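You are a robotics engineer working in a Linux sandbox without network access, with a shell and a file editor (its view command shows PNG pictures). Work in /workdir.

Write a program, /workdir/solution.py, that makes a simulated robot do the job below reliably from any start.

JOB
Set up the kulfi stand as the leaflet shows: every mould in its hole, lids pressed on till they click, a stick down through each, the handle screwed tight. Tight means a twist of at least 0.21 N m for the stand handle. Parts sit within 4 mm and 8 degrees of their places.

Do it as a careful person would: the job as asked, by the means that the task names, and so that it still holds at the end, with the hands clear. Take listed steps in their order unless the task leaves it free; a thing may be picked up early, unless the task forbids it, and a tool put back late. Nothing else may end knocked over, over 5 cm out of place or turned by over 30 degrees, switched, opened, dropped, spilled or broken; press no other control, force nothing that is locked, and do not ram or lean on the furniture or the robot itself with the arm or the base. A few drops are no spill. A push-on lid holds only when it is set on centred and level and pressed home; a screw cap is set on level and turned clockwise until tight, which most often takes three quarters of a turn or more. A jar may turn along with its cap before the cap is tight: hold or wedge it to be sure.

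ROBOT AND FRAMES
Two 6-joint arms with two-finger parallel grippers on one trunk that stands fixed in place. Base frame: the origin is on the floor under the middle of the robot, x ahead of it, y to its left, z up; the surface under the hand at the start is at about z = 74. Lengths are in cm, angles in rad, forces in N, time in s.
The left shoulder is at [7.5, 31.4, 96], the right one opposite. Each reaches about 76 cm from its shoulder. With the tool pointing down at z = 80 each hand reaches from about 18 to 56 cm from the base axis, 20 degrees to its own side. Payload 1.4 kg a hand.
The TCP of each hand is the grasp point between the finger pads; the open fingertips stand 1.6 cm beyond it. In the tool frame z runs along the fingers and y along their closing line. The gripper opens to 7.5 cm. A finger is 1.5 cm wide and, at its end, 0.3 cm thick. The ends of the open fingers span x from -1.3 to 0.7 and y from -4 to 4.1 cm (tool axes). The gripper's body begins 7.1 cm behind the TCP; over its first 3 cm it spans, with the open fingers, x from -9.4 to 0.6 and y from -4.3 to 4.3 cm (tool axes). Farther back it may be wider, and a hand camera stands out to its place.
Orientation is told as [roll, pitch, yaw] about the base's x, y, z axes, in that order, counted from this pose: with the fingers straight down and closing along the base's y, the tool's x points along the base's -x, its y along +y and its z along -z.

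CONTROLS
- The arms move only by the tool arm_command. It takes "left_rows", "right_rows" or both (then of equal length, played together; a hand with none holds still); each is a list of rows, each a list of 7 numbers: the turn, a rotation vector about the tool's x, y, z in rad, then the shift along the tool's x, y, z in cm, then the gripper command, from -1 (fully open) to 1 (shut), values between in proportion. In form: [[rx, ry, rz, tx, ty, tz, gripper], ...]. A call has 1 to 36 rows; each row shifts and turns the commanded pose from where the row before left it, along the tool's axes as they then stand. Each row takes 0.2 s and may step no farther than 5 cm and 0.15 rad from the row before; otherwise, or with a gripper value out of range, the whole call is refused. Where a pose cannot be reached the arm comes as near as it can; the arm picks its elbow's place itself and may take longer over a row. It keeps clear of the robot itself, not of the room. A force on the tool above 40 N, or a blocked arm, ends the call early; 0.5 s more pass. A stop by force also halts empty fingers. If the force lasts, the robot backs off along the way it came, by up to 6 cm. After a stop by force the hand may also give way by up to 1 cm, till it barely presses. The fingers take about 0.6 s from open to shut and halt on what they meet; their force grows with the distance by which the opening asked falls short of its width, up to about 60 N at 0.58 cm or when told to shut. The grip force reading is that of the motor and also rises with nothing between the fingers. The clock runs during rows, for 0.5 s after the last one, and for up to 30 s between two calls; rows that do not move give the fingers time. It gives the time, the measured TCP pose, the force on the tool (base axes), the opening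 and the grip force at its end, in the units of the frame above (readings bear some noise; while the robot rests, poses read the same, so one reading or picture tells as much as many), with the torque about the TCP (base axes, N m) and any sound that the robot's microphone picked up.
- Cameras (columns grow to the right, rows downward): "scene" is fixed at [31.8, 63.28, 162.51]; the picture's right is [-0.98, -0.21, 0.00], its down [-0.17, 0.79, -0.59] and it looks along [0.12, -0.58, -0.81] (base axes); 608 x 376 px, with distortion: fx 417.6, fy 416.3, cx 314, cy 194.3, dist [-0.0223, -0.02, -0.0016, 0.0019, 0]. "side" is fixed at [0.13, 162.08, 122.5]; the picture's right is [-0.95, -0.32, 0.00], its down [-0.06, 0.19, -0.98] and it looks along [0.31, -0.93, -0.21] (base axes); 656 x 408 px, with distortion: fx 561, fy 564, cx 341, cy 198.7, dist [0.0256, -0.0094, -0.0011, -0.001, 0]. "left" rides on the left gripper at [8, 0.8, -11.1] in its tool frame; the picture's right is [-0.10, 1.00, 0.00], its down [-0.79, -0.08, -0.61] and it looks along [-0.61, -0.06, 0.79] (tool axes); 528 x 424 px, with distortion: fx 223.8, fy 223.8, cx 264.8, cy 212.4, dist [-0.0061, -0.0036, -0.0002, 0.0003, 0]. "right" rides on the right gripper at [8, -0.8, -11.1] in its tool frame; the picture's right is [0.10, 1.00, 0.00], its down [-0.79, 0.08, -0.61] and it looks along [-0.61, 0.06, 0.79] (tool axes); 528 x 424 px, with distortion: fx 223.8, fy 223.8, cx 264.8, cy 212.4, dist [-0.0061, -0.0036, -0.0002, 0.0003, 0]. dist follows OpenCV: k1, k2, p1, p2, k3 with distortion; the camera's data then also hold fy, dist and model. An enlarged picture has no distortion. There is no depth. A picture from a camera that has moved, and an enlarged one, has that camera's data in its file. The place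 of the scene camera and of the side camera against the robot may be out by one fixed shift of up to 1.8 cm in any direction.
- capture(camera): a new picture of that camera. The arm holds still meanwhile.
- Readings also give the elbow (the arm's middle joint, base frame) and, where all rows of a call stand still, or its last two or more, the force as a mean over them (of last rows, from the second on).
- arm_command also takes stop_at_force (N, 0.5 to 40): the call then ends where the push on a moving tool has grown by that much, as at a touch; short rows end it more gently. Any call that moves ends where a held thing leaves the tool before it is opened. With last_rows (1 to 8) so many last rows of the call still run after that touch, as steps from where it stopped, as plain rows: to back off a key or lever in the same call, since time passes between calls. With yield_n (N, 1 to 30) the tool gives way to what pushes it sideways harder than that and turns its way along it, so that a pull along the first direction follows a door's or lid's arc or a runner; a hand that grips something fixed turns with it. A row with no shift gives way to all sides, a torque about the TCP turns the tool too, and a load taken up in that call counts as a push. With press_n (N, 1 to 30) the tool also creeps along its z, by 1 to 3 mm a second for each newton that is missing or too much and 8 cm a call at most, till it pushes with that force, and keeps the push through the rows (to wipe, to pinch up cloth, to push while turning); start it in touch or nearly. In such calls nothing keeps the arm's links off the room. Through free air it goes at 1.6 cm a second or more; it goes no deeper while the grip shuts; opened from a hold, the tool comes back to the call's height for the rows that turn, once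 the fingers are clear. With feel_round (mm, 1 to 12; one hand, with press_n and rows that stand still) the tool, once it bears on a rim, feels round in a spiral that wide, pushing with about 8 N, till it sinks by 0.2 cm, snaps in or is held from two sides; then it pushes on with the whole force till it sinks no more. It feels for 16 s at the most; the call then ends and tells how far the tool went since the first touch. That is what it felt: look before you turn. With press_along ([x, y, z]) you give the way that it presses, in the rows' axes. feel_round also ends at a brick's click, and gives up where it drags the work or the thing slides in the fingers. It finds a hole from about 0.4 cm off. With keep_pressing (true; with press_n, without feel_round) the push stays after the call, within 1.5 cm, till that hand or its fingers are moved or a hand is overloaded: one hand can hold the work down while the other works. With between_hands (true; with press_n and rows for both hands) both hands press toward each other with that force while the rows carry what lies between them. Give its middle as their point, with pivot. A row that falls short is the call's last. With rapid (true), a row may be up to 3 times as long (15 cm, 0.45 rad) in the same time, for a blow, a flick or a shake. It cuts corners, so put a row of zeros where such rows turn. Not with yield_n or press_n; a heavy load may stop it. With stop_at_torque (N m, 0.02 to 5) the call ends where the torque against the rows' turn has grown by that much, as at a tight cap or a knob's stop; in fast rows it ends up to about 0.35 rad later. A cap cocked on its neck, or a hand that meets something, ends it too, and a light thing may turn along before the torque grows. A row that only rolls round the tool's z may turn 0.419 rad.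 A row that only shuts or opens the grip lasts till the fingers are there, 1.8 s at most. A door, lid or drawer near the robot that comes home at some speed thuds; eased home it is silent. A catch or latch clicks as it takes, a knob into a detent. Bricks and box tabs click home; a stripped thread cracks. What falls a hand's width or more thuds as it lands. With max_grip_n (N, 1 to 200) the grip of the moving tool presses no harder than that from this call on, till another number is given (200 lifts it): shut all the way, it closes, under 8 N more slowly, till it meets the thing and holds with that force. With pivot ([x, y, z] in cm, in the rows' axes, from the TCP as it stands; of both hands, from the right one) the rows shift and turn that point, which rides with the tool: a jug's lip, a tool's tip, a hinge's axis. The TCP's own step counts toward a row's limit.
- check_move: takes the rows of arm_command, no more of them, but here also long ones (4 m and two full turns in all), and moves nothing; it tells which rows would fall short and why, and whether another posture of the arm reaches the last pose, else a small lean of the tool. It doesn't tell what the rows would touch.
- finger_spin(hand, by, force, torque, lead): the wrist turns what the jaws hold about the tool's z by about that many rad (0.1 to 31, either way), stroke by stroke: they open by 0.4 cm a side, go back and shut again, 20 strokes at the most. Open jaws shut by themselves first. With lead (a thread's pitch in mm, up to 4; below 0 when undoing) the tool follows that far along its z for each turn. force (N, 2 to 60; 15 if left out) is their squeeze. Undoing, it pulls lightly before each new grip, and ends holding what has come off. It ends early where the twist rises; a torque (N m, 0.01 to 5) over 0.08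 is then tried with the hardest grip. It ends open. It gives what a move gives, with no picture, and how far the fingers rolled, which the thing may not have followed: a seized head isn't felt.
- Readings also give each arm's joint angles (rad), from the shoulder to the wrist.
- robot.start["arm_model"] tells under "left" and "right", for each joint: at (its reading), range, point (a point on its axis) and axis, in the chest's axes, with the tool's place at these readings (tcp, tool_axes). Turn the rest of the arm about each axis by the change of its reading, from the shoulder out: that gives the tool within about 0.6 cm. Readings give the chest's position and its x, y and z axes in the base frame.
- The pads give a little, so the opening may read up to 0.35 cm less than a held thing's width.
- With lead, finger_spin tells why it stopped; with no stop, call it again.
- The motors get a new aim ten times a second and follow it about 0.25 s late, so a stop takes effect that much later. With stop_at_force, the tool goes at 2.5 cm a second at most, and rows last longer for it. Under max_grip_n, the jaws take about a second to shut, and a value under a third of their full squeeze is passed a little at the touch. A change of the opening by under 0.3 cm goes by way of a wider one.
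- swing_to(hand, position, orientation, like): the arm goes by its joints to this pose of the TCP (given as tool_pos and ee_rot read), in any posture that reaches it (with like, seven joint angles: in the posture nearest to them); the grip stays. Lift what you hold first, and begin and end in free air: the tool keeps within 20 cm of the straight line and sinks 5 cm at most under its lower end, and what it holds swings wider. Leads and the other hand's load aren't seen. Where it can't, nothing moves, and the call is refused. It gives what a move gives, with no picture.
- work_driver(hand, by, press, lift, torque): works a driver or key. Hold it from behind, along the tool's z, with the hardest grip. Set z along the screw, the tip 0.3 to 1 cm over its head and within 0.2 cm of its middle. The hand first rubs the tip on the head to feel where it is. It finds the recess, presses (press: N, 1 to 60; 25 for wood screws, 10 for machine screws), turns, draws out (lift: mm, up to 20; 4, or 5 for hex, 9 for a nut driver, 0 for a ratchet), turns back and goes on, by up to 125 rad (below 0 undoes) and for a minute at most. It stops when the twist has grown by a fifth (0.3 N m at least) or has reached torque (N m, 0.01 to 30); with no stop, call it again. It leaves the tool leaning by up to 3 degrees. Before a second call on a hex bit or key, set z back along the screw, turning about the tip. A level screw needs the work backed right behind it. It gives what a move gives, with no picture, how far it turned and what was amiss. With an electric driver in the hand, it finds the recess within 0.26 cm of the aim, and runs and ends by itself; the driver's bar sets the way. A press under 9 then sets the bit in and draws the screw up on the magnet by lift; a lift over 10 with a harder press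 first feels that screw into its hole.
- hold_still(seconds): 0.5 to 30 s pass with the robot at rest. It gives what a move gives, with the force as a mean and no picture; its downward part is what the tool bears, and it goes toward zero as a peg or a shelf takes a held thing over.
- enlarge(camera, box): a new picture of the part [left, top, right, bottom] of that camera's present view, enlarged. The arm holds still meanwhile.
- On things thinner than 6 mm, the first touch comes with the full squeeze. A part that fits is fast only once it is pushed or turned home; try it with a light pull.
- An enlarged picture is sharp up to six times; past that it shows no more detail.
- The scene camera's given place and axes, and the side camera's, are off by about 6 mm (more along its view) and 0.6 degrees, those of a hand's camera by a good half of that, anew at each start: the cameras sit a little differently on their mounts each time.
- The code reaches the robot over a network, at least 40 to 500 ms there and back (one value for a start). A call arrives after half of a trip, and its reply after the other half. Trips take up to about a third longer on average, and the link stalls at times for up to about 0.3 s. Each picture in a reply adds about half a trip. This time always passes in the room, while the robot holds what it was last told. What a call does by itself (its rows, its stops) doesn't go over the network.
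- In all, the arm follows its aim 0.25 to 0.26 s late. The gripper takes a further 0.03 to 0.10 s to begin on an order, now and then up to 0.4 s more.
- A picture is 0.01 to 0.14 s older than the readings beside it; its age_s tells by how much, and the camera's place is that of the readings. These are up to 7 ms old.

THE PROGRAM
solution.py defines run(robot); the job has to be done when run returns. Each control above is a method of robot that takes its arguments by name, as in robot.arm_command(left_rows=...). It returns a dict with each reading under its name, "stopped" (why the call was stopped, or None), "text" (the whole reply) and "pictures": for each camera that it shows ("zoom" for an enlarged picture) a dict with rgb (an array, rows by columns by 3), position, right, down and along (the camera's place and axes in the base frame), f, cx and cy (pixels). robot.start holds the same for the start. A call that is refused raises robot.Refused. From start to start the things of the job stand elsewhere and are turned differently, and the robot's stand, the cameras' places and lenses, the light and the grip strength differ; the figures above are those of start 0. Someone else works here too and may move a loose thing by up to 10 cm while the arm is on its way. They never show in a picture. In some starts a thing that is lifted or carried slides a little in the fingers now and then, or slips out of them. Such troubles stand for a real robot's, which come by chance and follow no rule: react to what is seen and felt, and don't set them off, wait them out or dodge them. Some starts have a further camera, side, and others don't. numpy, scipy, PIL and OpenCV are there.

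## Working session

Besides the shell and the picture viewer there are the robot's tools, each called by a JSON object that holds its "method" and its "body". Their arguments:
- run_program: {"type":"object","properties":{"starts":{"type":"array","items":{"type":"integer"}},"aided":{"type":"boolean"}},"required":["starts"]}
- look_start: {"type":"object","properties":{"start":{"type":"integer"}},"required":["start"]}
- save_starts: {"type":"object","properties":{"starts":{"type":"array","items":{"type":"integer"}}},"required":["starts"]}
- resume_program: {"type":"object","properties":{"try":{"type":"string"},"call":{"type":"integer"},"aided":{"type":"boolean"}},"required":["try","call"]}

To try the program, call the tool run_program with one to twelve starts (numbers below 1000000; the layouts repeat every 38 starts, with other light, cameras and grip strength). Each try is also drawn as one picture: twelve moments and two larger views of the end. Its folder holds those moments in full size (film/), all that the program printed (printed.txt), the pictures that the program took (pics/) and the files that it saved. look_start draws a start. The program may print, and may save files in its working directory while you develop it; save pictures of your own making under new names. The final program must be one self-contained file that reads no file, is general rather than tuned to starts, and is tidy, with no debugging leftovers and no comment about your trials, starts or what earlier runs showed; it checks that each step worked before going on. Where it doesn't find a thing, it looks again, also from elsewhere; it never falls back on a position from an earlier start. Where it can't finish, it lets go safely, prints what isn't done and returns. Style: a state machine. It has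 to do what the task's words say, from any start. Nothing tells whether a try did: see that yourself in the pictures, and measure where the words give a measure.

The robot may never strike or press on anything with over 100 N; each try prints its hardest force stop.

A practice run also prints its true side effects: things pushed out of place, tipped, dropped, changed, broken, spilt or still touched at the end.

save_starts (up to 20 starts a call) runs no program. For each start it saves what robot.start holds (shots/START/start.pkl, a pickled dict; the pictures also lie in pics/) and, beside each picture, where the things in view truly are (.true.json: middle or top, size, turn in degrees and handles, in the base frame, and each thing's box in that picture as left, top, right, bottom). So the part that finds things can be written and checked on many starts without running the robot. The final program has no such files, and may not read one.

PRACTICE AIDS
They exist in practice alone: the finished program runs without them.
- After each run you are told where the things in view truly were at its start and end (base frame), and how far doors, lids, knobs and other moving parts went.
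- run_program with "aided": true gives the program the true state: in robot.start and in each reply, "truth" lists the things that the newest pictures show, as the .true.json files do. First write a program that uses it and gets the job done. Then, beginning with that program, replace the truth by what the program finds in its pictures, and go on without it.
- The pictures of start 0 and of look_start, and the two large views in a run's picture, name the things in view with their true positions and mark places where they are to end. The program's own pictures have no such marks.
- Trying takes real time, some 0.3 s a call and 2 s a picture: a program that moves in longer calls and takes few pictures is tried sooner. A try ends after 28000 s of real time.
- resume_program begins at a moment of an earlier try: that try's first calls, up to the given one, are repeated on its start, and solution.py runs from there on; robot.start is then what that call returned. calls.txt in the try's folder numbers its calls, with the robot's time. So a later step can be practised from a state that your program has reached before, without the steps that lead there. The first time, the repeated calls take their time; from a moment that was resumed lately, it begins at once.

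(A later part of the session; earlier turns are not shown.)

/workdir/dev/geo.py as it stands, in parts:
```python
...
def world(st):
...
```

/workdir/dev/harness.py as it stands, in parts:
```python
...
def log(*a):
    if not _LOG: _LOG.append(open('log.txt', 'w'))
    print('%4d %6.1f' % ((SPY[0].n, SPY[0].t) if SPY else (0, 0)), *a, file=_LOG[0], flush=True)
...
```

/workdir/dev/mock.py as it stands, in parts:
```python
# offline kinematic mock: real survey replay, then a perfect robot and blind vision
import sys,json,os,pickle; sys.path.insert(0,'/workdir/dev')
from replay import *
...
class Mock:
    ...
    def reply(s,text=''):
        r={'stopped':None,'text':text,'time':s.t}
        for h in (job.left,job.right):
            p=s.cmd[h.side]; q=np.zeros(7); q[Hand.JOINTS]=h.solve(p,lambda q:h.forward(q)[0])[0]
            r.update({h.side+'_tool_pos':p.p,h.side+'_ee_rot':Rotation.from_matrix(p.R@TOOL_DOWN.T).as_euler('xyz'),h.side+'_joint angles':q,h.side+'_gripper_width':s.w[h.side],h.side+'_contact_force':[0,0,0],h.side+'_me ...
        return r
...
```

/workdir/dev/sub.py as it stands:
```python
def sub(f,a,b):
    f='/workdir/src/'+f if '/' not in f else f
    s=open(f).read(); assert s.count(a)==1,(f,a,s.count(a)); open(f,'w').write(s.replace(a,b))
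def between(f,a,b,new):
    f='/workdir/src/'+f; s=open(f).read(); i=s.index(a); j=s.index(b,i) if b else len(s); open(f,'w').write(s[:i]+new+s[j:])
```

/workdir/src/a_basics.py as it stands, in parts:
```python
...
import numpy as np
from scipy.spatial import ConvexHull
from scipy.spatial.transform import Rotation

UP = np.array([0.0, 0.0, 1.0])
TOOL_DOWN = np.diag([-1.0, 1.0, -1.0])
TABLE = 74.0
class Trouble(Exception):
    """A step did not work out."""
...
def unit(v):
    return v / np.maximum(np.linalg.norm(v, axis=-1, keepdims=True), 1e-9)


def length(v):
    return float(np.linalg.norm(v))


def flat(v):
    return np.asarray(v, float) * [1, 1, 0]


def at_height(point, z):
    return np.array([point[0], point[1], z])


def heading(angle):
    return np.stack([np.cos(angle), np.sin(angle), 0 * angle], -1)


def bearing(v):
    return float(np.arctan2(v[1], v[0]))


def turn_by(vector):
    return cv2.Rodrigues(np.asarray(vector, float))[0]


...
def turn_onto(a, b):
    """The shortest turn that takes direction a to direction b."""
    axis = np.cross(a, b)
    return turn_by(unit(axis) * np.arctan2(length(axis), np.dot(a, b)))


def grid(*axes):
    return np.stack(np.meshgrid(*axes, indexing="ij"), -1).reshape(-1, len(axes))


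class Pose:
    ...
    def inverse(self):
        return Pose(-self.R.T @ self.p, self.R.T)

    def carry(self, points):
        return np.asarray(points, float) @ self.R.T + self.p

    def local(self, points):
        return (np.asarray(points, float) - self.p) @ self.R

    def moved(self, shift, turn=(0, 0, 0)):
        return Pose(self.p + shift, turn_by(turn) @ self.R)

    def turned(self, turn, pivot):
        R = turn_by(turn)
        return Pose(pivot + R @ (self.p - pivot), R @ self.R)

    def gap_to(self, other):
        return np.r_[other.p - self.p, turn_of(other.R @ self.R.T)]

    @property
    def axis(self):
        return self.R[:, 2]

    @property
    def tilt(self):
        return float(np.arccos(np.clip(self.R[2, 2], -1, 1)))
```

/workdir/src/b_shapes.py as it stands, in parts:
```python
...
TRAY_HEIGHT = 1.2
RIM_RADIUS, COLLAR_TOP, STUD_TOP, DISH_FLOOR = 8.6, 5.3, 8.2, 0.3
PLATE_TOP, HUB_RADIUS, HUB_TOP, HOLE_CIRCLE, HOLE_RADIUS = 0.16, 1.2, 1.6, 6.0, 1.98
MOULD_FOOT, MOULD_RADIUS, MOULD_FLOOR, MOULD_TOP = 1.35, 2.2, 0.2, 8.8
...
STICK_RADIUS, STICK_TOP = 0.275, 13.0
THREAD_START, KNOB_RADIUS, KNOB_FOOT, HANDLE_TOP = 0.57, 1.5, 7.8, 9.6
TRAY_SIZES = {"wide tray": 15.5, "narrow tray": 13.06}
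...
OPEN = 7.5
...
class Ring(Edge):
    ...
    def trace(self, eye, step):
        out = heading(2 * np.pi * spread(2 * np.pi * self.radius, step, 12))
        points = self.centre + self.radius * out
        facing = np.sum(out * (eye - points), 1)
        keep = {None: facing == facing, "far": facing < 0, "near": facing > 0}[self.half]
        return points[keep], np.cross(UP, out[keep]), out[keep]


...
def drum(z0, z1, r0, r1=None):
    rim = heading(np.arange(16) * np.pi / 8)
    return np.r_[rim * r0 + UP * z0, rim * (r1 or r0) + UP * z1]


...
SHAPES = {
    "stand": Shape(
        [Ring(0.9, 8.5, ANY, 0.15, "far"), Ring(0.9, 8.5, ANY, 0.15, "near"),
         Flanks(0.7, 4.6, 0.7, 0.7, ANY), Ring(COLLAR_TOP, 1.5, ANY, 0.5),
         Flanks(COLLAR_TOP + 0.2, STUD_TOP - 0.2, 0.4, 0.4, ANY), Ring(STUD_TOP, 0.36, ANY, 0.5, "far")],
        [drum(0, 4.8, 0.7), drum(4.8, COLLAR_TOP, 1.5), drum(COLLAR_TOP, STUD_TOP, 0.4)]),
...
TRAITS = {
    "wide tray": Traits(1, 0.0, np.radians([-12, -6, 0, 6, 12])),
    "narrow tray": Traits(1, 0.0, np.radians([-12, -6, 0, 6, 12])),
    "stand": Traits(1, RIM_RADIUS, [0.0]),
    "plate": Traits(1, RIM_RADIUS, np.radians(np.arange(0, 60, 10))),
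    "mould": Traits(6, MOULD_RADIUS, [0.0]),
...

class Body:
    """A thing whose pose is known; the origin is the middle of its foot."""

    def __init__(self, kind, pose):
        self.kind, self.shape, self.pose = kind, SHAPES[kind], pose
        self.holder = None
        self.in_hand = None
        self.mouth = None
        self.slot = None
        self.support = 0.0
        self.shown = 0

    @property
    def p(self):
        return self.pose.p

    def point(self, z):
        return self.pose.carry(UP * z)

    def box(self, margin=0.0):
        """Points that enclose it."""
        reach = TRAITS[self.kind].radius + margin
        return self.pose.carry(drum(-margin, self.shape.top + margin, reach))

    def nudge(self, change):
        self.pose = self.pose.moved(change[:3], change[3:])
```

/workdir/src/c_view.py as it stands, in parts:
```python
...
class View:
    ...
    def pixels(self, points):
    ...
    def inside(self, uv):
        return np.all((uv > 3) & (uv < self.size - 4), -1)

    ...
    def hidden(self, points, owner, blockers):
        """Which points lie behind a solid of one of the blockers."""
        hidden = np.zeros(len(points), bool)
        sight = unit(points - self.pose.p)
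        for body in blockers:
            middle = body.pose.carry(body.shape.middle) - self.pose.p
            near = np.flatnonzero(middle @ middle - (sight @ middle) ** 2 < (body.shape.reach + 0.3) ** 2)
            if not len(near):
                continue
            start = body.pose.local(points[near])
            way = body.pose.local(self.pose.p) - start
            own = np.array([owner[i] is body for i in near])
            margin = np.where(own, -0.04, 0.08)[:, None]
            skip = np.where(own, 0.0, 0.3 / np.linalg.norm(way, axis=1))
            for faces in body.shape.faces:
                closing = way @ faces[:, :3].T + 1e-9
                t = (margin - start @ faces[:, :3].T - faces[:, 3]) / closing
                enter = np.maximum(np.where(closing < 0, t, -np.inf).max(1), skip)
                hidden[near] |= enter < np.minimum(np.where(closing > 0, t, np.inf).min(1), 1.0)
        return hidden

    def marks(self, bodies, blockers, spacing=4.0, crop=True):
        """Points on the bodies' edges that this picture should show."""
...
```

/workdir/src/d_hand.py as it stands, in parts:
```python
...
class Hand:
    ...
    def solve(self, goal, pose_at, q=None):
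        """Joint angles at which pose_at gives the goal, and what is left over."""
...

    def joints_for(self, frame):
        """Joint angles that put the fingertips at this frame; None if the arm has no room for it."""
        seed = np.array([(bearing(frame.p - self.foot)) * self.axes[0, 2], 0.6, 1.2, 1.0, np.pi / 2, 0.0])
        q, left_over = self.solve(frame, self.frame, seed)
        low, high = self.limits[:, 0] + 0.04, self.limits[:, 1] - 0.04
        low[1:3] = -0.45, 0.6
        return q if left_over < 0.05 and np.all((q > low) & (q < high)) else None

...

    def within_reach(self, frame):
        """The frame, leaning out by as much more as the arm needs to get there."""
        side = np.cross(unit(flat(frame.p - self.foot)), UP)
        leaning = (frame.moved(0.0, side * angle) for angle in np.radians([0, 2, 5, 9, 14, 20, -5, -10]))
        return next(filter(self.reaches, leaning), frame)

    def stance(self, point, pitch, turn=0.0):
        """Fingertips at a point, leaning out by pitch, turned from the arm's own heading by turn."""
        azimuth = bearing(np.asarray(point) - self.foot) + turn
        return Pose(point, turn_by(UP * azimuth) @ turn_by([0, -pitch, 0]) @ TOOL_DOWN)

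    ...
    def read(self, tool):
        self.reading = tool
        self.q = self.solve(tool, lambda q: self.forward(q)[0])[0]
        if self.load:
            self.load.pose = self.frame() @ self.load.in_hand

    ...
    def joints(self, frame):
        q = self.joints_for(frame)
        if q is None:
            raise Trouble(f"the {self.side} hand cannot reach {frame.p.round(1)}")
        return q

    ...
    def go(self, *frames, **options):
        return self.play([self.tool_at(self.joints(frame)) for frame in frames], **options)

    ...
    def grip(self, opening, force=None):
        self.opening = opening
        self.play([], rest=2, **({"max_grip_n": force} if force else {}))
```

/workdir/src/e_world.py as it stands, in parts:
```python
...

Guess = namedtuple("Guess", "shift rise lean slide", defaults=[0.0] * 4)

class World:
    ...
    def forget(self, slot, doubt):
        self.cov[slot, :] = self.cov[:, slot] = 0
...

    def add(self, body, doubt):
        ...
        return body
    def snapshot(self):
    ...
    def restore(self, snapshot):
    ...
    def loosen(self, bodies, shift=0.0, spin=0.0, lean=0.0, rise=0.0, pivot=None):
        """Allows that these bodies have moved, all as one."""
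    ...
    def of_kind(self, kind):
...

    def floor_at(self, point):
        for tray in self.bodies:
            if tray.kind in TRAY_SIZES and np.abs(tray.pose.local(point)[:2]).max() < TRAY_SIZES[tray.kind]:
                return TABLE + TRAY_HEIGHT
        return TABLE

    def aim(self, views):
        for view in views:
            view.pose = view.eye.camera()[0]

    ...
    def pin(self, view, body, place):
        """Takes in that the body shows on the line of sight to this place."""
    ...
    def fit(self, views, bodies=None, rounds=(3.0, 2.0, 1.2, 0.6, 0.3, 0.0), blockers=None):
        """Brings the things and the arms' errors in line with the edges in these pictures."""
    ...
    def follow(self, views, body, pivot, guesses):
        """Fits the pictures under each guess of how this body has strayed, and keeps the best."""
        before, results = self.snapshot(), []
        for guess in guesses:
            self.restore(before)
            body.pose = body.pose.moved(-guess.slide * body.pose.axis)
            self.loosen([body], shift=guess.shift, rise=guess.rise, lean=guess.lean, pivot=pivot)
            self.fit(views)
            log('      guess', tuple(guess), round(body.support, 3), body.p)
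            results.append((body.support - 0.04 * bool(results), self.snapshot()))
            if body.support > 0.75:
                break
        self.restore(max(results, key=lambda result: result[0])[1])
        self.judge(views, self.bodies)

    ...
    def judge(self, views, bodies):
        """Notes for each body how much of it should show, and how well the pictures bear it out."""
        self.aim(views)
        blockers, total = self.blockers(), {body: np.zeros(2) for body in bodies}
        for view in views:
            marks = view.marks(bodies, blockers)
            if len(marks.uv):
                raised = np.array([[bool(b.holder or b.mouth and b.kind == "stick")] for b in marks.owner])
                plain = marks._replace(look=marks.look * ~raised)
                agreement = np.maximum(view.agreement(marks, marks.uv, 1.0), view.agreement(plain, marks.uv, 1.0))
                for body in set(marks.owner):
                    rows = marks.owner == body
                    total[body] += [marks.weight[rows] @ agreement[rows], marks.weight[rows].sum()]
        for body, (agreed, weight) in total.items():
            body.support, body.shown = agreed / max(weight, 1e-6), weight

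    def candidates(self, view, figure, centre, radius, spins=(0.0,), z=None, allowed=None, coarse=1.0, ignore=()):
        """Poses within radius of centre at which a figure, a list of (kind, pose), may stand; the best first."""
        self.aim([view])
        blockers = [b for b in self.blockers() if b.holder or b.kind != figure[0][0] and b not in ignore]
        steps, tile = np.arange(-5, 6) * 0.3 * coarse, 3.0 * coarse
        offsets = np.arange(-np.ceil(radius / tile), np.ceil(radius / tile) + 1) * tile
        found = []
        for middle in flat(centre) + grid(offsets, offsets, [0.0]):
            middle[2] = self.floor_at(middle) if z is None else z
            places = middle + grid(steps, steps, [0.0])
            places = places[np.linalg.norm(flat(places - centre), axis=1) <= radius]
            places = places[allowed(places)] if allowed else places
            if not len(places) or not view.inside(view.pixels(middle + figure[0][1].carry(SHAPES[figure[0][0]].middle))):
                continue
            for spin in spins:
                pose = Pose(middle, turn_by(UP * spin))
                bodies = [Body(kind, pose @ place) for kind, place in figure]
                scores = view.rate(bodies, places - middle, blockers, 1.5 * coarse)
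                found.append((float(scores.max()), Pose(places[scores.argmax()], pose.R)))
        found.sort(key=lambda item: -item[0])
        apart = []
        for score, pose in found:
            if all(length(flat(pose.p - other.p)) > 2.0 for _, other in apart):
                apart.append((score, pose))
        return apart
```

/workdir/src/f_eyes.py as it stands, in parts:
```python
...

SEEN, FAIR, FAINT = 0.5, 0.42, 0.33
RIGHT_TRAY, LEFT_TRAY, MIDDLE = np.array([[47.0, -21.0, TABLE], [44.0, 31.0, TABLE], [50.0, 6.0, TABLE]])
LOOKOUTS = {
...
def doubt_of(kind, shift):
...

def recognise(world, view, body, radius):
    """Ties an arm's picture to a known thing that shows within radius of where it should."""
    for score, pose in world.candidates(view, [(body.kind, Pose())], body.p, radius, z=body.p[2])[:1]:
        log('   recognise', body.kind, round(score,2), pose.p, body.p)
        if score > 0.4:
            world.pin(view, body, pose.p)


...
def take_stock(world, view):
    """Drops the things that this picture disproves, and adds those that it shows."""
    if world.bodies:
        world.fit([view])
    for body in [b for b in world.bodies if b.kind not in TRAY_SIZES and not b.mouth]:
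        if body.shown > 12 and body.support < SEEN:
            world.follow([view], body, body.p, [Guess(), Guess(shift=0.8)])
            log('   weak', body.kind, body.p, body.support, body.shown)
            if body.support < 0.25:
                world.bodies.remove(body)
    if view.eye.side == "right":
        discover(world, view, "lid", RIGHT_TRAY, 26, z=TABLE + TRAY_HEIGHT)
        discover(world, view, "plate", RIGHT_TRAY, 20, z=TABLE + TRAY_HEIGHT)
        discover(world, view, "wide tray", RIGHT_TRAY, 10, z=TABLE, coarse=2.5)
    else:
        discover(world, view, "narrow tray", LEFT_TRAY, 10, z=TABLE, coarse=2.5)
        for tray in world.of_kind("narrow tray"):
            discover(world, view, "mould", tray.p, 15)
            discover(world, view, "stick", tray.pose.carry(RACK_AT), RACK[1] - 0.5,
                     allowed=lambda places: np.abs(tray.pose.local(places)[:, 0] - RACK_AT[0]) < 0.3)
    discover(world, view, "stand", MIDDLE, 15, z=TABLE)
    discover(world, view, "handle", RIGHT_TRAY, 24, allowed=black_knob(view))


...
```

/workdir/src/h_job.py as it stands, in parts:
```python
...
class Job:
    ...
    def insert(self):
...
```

View /tmp/o.png

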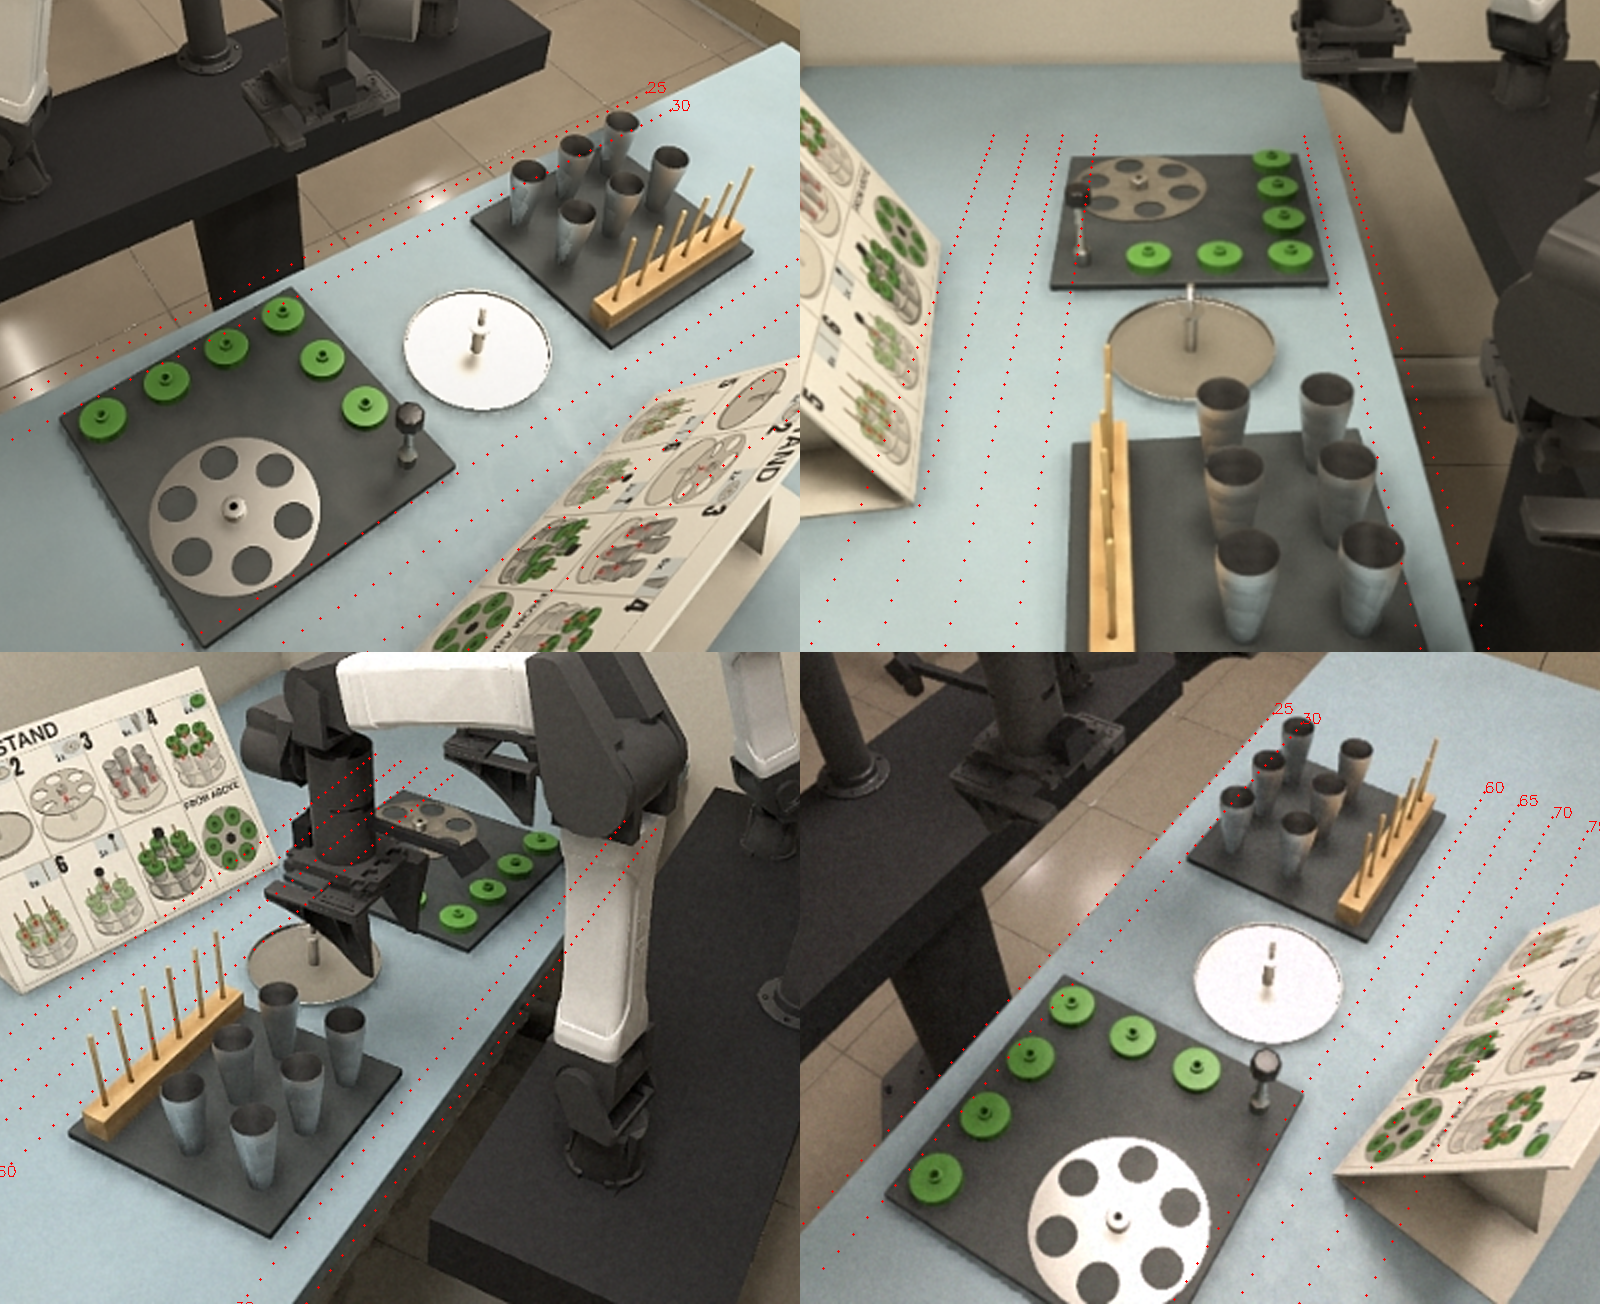

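```bash
cd /workdir && cp -r src /tmp/src_025 && cat > /tmp/e.py <<'EOF'
import sys; sys.path.insert(0,'dev')
from sub import *
# ---- basics
sub('a_basics.py','from scipy.spatial import ConvexHull\n','from scipy.spatial import ConvexHull\nfrom scipy.spatial.distance import cdist\n')
# ---- shapes
sub('b_shapes.py','facing = np.sum(out * (eye - points), 1)','facing = np.sum(out * (eye - points), 1) * (eye[2] - self.centre[2])')
sub('b_shapes.py','''

class Body:''','''

def lying(span, foot, slope):
    """A long part's pose against the spot under its middle, when it lies on its side."""
    R = turn_by([0, np.pi / 2 - slope, 0])
    return Pose(UP * foot - flat(R[:, 2]) * span / 2, R)


LYING = {"mould": lying(MOULD_TOP, MOULD_FOOT, 0.096), "stick": lying(STICK_TOP, STICK_RADIUS, 0.0),
         "handle": lying(HANDLE_TOP, 1.0, 0.055)}


class Body:''')
sub('b_shapes.py','''    def point(self, z):
''','''    @property
    def fallen(self):
        return self.pose.tilt > 0.17

    def point(self, z):
''')
sub('b_shapes.py','''    def nudge(self, change):''','''    def upright_at(self, place):
        return Pose(place, turn_onto(self.pose.axis, UP) @ self.pose.R)

    def nudge(self, change):''')
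sub('c_view.py','0.3 / np.linalg.norm(way, axis=1)','0.2 / np.linalg.norm(way, axis=1)')
# ---- hand
between('d_hand.py','    def joints_for(','    def within_reach(','''    def joints_for(self, frame, spare=0.0):
        """Joint angles that put the fingertips at this frame; None if the arm has not so much room to spare."""
        seed = np.array([(bearing(frame.p - self.foot)) * self.axes[0, 2], 0.6, 1.2, 1.0, np.pi / 2, 0.0])
        q, left_over = self.solve(frame, self.frame, seed)
        low, high = self.limits.T.copy()
        low[1:3] = -0.6, 0.4 + spare
        return q if left_over < 0.05 and np.all((q > low + spare) & (q < high - spare)) else None

    def reaches(self, *frames):
        return all(self.joints_for(frame, 0.1) is not None for frame in frames)

''')
# ---- world
between('e_world.py','    def floor_at(','    def aim(','''    def floor_at(self, points):
        """The height of the table, a tray or the mounted plate under these points."""
        level = np.full(np.shape(points)[:-1], TABLE)
        for body in self.bodies:
            across = body.pose.local(points)[..., :2]
            if body.kind in TRAY_SIZES:
                level[np.abs(across).max(-1) < TRAY_SIZES[body.kind]] = TABLE + TRAY_HEIGHT
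            elif body.kind == "plate" and body.mouth:
                level[np.linalg.norm(across, axis=-1) < RIM_RADIUS] = body.p[2] + PLATE_TOP
        return level

    def clearance(self, points, ignore):
        """How near these points come to the things."""
        near = [body for body in self.bodies if body not in ignore and length(flat(body.p - points[0])) < 32]
        return min([(body.pose.local(points) @ faces[:, :3].T + faces[:, 3]).max(1).min()
                    for body in near for faces in body.shape.faces], default=np.inf)

''')
sub('e_world.py','''            results.append((body.support - 0.04 * bool(results), self.snapshot()))
''','''            handicap = 0.0 if not results else 0.04 if body.support > SEEN else 0.15
            results.append((body.support - handicap, self.snapshot()))
''')
sub('e_world.py','''Guess = namedtuple(''','''SEEN, FAIR, FAINT = 0.5, 0.42, 0.33  # how well the pictures must bear a thing out
Guess = namedtuple(''')
sub('f_eyes.py','SEEN, FAIR, FAINT = 0.5, 0.42, 0.33\n','')
sub('e_world.py','''            if all(length(flat(pose.p - other.p)) > 2.0 for _, other in apart):''','''            if all(length(flat(pose.p - other.p)) > 2.0 or pose.R[0] @ other.R[0] < 0 for _, other in apart):''')
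sub('e_world.py','''            if not len(places) or not view.inside(view.pixels(middle + figure[0][1].carry(SHAPES[figure[0][0]].middle))):''','''            if not len(places) or not view.inside(view.pixels(middle + raised)):''')
sub('e_world.py','''        found = []
        for middle in''','''        raised, found = figure[0][1].carry(SHAPES[figure[0][0]].middle), []
        for middle in''')
sub('e_world.py','''                raised = np.array([[bool(b.holder or b.mouth and b.kind == "stick")] for b in marks.owner])
                plain = marks._replace(look=marks.look * ~raised)''','''                any_ground = np.array([[bool(b.holder or b.mouth and b.kind == "stick")] for b in marks.owner])
                plain = marks._replace(look=marks.look * ~any_ground)''')
# ---- eyes
sub('f_eyes.py','''def recognise(''','''def find_again(world, views, kind, centre, radius, likely=()):
    """Adds the missing part, standing or fallen, that these pictures bear out best; likely: poses to try in any case."""
    rests = [(Pose(), TRAITS[kind].spins, 1.0)]
    if kind in LYING:
        rests.append((LYING[kind], np.radians(np.arange(0, 180, 6) if kind == "stick" else np.arange(0, 360, 12)), 1.4))
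    trials = [(None, pose) for pose in likely]
    for view in views:
        for rest, spins, coarse in rests:
            found = world.candidates(view, [(kind, rest)], centre, radius, spins, coarse=coarse)
            log('   cand', view.eye.side, ' '.join('%.2f%s' % (s, p.p[:2].round(0)) for s, p in found[:6]))
            trials += [(view, pose @ rest) for score, pose in found[:6] if score > 0.25]
    before, best = world.snapshot(), (SEEN, None, None)
    for view, pose in trials:
        body = world.add(Body(kind, pose), [20.0, 20.0, 0.5, 0.01, 0.01, 0.01] if view else [0.15] * 3 + [0.01] * 3)
        if view:
            world.aim([view])
            world.pin(view, body, pose.p)
        world.loosen([body], spin=0.08, lean=0.1, pivot=body.point(body.shape.top / 2))
        world.fit(views, [body], rounds=(3.0, 3.0, 2.0, 2.0, 1.2, 0.6, 0.3, 0.0))
        apart = world.clearance(body.pose.carry(drum(0.3, body.shape.top - 0.3, 0.1)[::4].reshape(2, 4, 3).mean(1)), [body]) > 0.1
        log('   again', kind, bool(view), pose.p, '->', body.p, body.pose.axis, round(body.support, 2), round(body.shown), apart)
        if body.support > best[0] and body.shown > 15 and (apart or not view):
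            best = body.support, body, world.snapshot()
        world.restore(before)
    if best[1]:
        world.restore(best[2])
    return best[1]


def recognise(''')
sub('f_eyes.py','''        apart = world.clearance(body.pose.carry(drum(0.3, body.shape.top - 0.3, 0.1)[::4].reshape(2, 4, 3).mean(1)), [body]) > 0.1
''','''        apart = world.clearance(body.point(np.linspace(0.3, body.shape.top - 0.3, 7)[:, None]), [body] + trays) > 0.1
''')
sub('f_eyes.py','''    before, best = world.snapshot(), (SEEN, None, None)
''','''    before, best, trays = world.snapshot(), (SEEN, None, None), world.of_kind("narrow tray")
''')
sub('f_eyes.py',"if b.kind not in TRAY_SIZES and not b.mouth]","if b.kind not in TRAY_SIZES]")
EOF
python /tmp/e.py && cat > src/g_moves.py <<'EOF'
# ---------------------------------------------------------------- handling

# height: of the fingertips on a standing part; middle and bite: where a fallen one is held, and how far past its axis.
Grasp = namedtuple("Grasp", "side height middle bite width opening release force lift")
GRASPS = {
    "stand": Grasp("left", 5.9, 6.7, 0.8, 0.8, 3.0, 3.0, 40, 3.6),
    "plate": Grasp("right", 0.62, 1.25, 0.65, 2.4, 4.6, 4.6, 40, 3.0),
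    "mould": Grasp("left", 6.7, 7.7, 0.9, 4.4, 6.2, 5.6, 20, 2.0),
    "lid": Grasp("right", 0.4, 1.0, 0.6, 5.0, 6.4, 5.8, 30, 2.0),
    "stick": Grasp("left", 10.6, 9.0, 0.15, 0.55, 2.4, 2.4, 20, 3.8),
    "handle": Grasp("right", 7.3, 8.5, 0.9, 2.9, 5.0, 5.0, 40, 3.2),
}
SIDEWAYS, FLATTEST = np.radians([48, 73])


def hand_points(hand, opening):
    """Points on the outside and the lower edges of both fingers, the palm and the camera, in the hand's frame."""
    depth, across, side, outward = grid(np.arange(0, 8.5, 0.6), np.linspace(0, 1, 9), [-1, 1], [0, 0.5, 1]).T
    x = (0.6 + 0.09 * depth) * (1 - across) - (0.5 + 1.08 * depth) * across
    y = side * (opening / 2 + outward * np.interp(depth, [0, 3, 8.2], [0.25, 0.68, 2.7]))
    palm = grid(np.arange(-9.4, 1.0, 0.8), np.arange(-4.5, 5.0, 0.9), [-8.2])
    wrist = grid([-9.4, 1.2], np.arange(-4.5, 5.0, 1.5), np.arange(-20, -9, 1.5))
    camera = hand.tips.inverse().carry(grid(*[np.linspace(-2.6, 2.6, 5)] * 2, [-3.0, 0.3]))
    return np.r_[np.c_[x, y, -depth][(outward == 1) | (across % 1 == 0)], palm, wrist, camera]


def room_for(world, points, ignore):
    """How much room these points have; the fingertips may just touch what the things stand on."""
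    return min(world.clearance(points, ignore), (points[:, 2] - world.floor_at(points)).min() + 0.5)


def roomiest(world, hand, options, opening, ignore, lift):
    """Of these pairs of a cost and a frame, the frame that leaves the hand most room and is in reach also when lifted."""
    points = hand_points(hand, opening)
    rated = [(cost - min(room_for(world, frame.carry(points), ignore), 1.0), frame) for cost, frame in options]
    for cost, frame in sorted(rated, key=lambda option: option[0]):
        if hand.reaches(frame, frame.moved(UP * lift)):
            log('   stance', round(cost, 2), hand.joints(frame), round(room_for(world, frame.carry(points), ignore), 2))
            return frame
    raise Trouble(f"the {hand.side} hand cannot reach {options[0][1].p.round(1)}")


def pitches_for(hand, *points):
    """The least leans at which the fingers reach all these points."""
    pitches = [pitch for pitch in np.radians(np.arange(14, 48, 3))
               if hand.reaches(*(hand.stance(point + unit(flat(point - hand.foot)), pitch) for point in points))]
    return pitches[:7:2]


def skyline(world, hand, way):
    """How high the fingertips must be in these frames to pass, even with a load that has slid down in them."""
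    corners = np.concatenate([body.pose.carry(solid) for body in world.bodies if body is not hand.load
                              for solid in body.shape.solids] + [np.zeros((1, 3))])
    outline, heights = hand_points(hand, max(hand.width, hand.opening))[::3], []
    for frame in way:
        points = np.r_[outline @ frame.R.T, drum(0, 0, 6.0)]
        if hand.load:
            pose, top, radius = Pose(R=frame.R) @ hand.load.in_hand, hand.load.shape.top, TRAITS[hand.load.kind].radius
            slide = top - 0.5 - hand.load.in_hand.inverse().p[2]
            points = np.r_[points, pose.carry(np.r_[drum(-slide, top, radius), drum(-slide, top, radius / 2)])]
        near = cdist(points[:, :2] + frame.p[:2], corners[:, :2]) < 2.9
        tops = np.where(near, np.maximum(corners[:, 2], TABLE + TRAY_HEIGHT), TABLE + TRAY_HEIGHT).max(1)
        heights.append((tops - points[:, 2]).max() + 1.5)
    return np.array(heights)


def travel(world, hand, frame):
    """Goes to the frame by the arm's joints, in an arch over all that stands between."""
    hand.lead = np.zeros(6)
    way = [hand.frame(q) for q in np.linspace(hand.q, hand.joints(hand.within_reach(frame)), 25)]
    levels = np.maximum(skyline(world, hand, way), [other.p[2] for other in way])
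    corners, stride = [0], int(np.clip(9 / np.abs(hand.joints(way[-1]) - hand.q).max(), 3, 24))
    while corners[-1] < len(way) - 1:
        ahead = np.arange(1, len(way) - corners[-1])
        slopes = (levels[corners[-1] + ahead] - levels[corners[-1]]) / ahead + 1e-6 * ahead
        reach = min(1 + np.argmax(slopes), stride)
        levels[corners[-1] + reach] = levels[corners[-1]] + reach * slopes.max()
        corners.append(corners[-1] + reach)
    frames = [Pose(at_height(way[i].p, levels[i]), way[i].R) for i in corners]
    frames = frames[int(levels[0] < way[0].p[2] + 0.1):] + [frame] * int(levels[-1] > frame.p[2] + 0.1)
    steps = [2.0 if other is frame else 3.5 for other in frames]
    hand.go(*map(hand.within_reach, frames), rest=2, step=steps, turn=0.14)


def look_from(world, hand, point, back, height, pitch, asides):
    """Puts the open hand where its camera sees this point, from the first side that it reaches."""
    hand.opening = OPEN
    for aside in np.radians(asides):
        azimuth = bearing(point - hand.foot) + aside
        place = at_height(point - back * heading(azimuth), height)
        frame = hand.stance(place, np.radians(pitch), azimuth - bearing(place - hand.foot))
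        if hand.reaches(frame):
            travel(world, hand, frame)
            return True
    return False


def park(world, hand):
    hand.opening = 0.0 if hand.load else OPEN
    travel(world, hand, hand.stance(hand.foot * [0, 1.1, 0] + [26, 0, 100], np.radians(24)))


def frame_for(hand, R, place, axis=UP):
    """The hand's frame, near orientation R, that has its load's foot at this place and its axis this way."""
    R = turn_onto(R @ hand.load.in_hand.axis, axis) @ R
    return Pose(place - R @ hand.load.in_hand.p, R)


def hold_on(part, roll, lean, flip):
    """A frame astride a fallen part: rolled round its axis from straight above, and at the angle lean to that axis."""
    grasp, down = GRASPS[part.kind], bearing(-UP @ part.pose.R)
    R = part.pose.R @ turn_by(UP * (down + roll)) @ turn_by([0, -lean, 0]) @ TOOL_DOWN @ turn_by(UP * flip)
    return Pose(part.point(grasp.middle) + grasp.bite * R[:, 2], R)


def best_hold(world, part):
    """The hand, the part's pose and the hold with which a fallen part is best taken up."""
    poses = [part.pose] + [part.pose @ Pose(UP * STICK_TOP, TOOL_DOWN)] * (part.kind == "stick")
    leans = [15, 30, 45] + [55, 62, 70, 90, 105, 120] * (part.kind in LYING)
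    options = []
    for pose in poses:
        for hold in np.radians(grid(np.arange(-180, 180, 12), leans, [0, 180])):
            frame = hold_on(Body(part.kind, pose), *hold)
            cost = hold[1] + 2 * abs(frame.R[2, 1]) + 2 * (hold[1] > FLATTEST) + 0.05 * hold[2]
            options += [(cost + 0.02 * length(frame.p - hand.foot), hand, pose, hold, frame) for hand in world.hands
                        if frame.axis[2] < -0.7 and frame.p[1] * np.sign(hand.foot[1]) > -18]
    for least in (0.6, 0.25):
        for _, hand, pose, hold, frame in sorted(options, key=lambda option: option[0]):
            points = frame.carry(hand_points(hand, GRASPS[part.kind].opening))
            if world.clearance(np.r_[points, points + UP * 3], [part]) > least and room_for(world, points, [part]) > 0.25 \
                    and hand.reaches(frame, frame.moved(UP * 5)):
                return hand, pose, hold
    raise Trouble(f"no hand gets at the fallen {part.kind}")


def berth(world, hand):
    """A free place for the load and the hand's frame there: upright if the hold allows, else lying nearer and turned."""
    load, options = hand.load, []
    upright = load.kind != "stick" and load.lean < FLATTEST
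    for spot in grid(np.arange(34, 55, 2.5), np.sign(hand.foot[1]) * np.arange(-8, 46, 2.5), [0.0]):
        spot[2] = world.floor_at(spot)
        reach = TRAITS[load.kind].radius if upright else load.shape.top / 2
        around = spot + np.concatenate([drum(0.5, 2.5, radius) for radius in np.arange(0.1, reach + 3.5, 1.1)])
        if spot[2] > TABLE + 2 or np.ptp(world.floor_at(spot + drum(0, 0, reach + 1))) or world.clearance(around, [load]) < 0.5:
            continue
        for angle in np.radians(np.arange(-180, 180, 15)):
            R = turn_by(UP * (bearing(spot - hand.foot) + angle))
            if upright:
                pose, cost = Pose(spot, R), 0.5 * abs(angle) + 0.02 * length(spot - load.p)
                frame = frame_for(hand, R @ TOOL_DOWN, pose.p)
            else:
                pose, cost = Pose(spot, R) @ LYING[load.kind], abs(abs(angle) - 1.9) + 0.06 * length(spot - hand.foot)
                turn = turn_by(UP * (bearing(pose.axis) - bearing(load.pose.axis)))
                frame = frame_for(hand, turn @ hand.frame().R, pose.p, pose.axis)
            options.append((cost, pose, frame))
    points = hand_points(hand, GRASPS[load.kind].release)
    for _, pose, frame in sorted(options, key=lambda option: option[0]):
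        there = frame.carry(points)
        if world.clearance(there, [load]) > 1.0 and room_for(world, there, [load]) > (1.0 if upright else 0.2) \
                and hand.reaches(frame, frame.moved(UP * 6)):
            return pose, frame
    raise Trouble(f"there is no room to set the {load.kind} down")


def take_hold(world, hand, body):
    """Shuts the fingers on the body and notes how it sits in them."""
    grasp = GRASPS[body.kind]
    hand.grip(0.0, grasp.force)
    log('   grip', body.kind, hand.width, hand.reply[hand.side + '_grip_force'])
    if abs(hand.width - grasp.width + 0.1) > min(0.42, grasp.width / 2):
        hand.grip(grasp.opening)
        raise Trouble(f"the fingers did not close on the {body.kind} as they should")
    in_hand = hand.frame().inverse() @ body.pose
    body.in_hand = in_hand.moved([0, -in_hand.carry(UP * grasp.height)[1], 0])
    body.holder, hand.load, hand.held_width = hand, body, hand.width
    hand.read(hand.reading)
    world.forget(body.slot, [0.02] * 3 + [0.002, 0.002, 0.05])
    world.loosen([body], shift=0.12, rise=0.1, lean=0.025, pivot=hand.frame().p)


def let_go(world, hand, pose):
    """Opens the fingers and draws them clear of the load, which should come to rest at this pose."""
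    body = hand.load
    body.holder = body.in_hand = hand.load = None
    hand.grip(GRASPS[body.kind].release)
    body.pose = pose
    world.forget(body.slot, doubt_of(body.kind, 0.15))
    if body.kind in ("stand", "plate"):
        hand.lead = np.zeros(6)
    withdraw(hand, max(body.box()[:, 2].max() - hand.frame().p[2], 0.0) + 2.5)


def withdraw(hand, height):
    hand.go(hand.within_reach(hand.frame().moved(UP * height)), step=1.5, rest=1)


def slides(load, leeway):
    """Guesses of how a load sits in the fingers: nearly as it did, far from that, or slid down in them."""
    hold = load.shape.top - load.in_hand.inverse().p[2]
    return [Guess(leeway, leeway, 0.2 * leeway), Guess(0.6, 0.6, 0.12)] + [
        Guess(0.25, 0.35, 0.05, slide) for slide in np.arange(0.8, hold + 0.3, 0.8)]
EOF
python - <<'EOF'
import sys; sys.path.insert(0,'/workdir/dev')
from sub import *
sub('b_shapes.py','''    def point(self, z):
''','''    @property
    def lean(self):
        """The angle between the fingers that hold it and its axis."""
        return np.pi - self.in_hand.tilt

    def point(self, z):
''')
EOF
```

```text
(no output)
```

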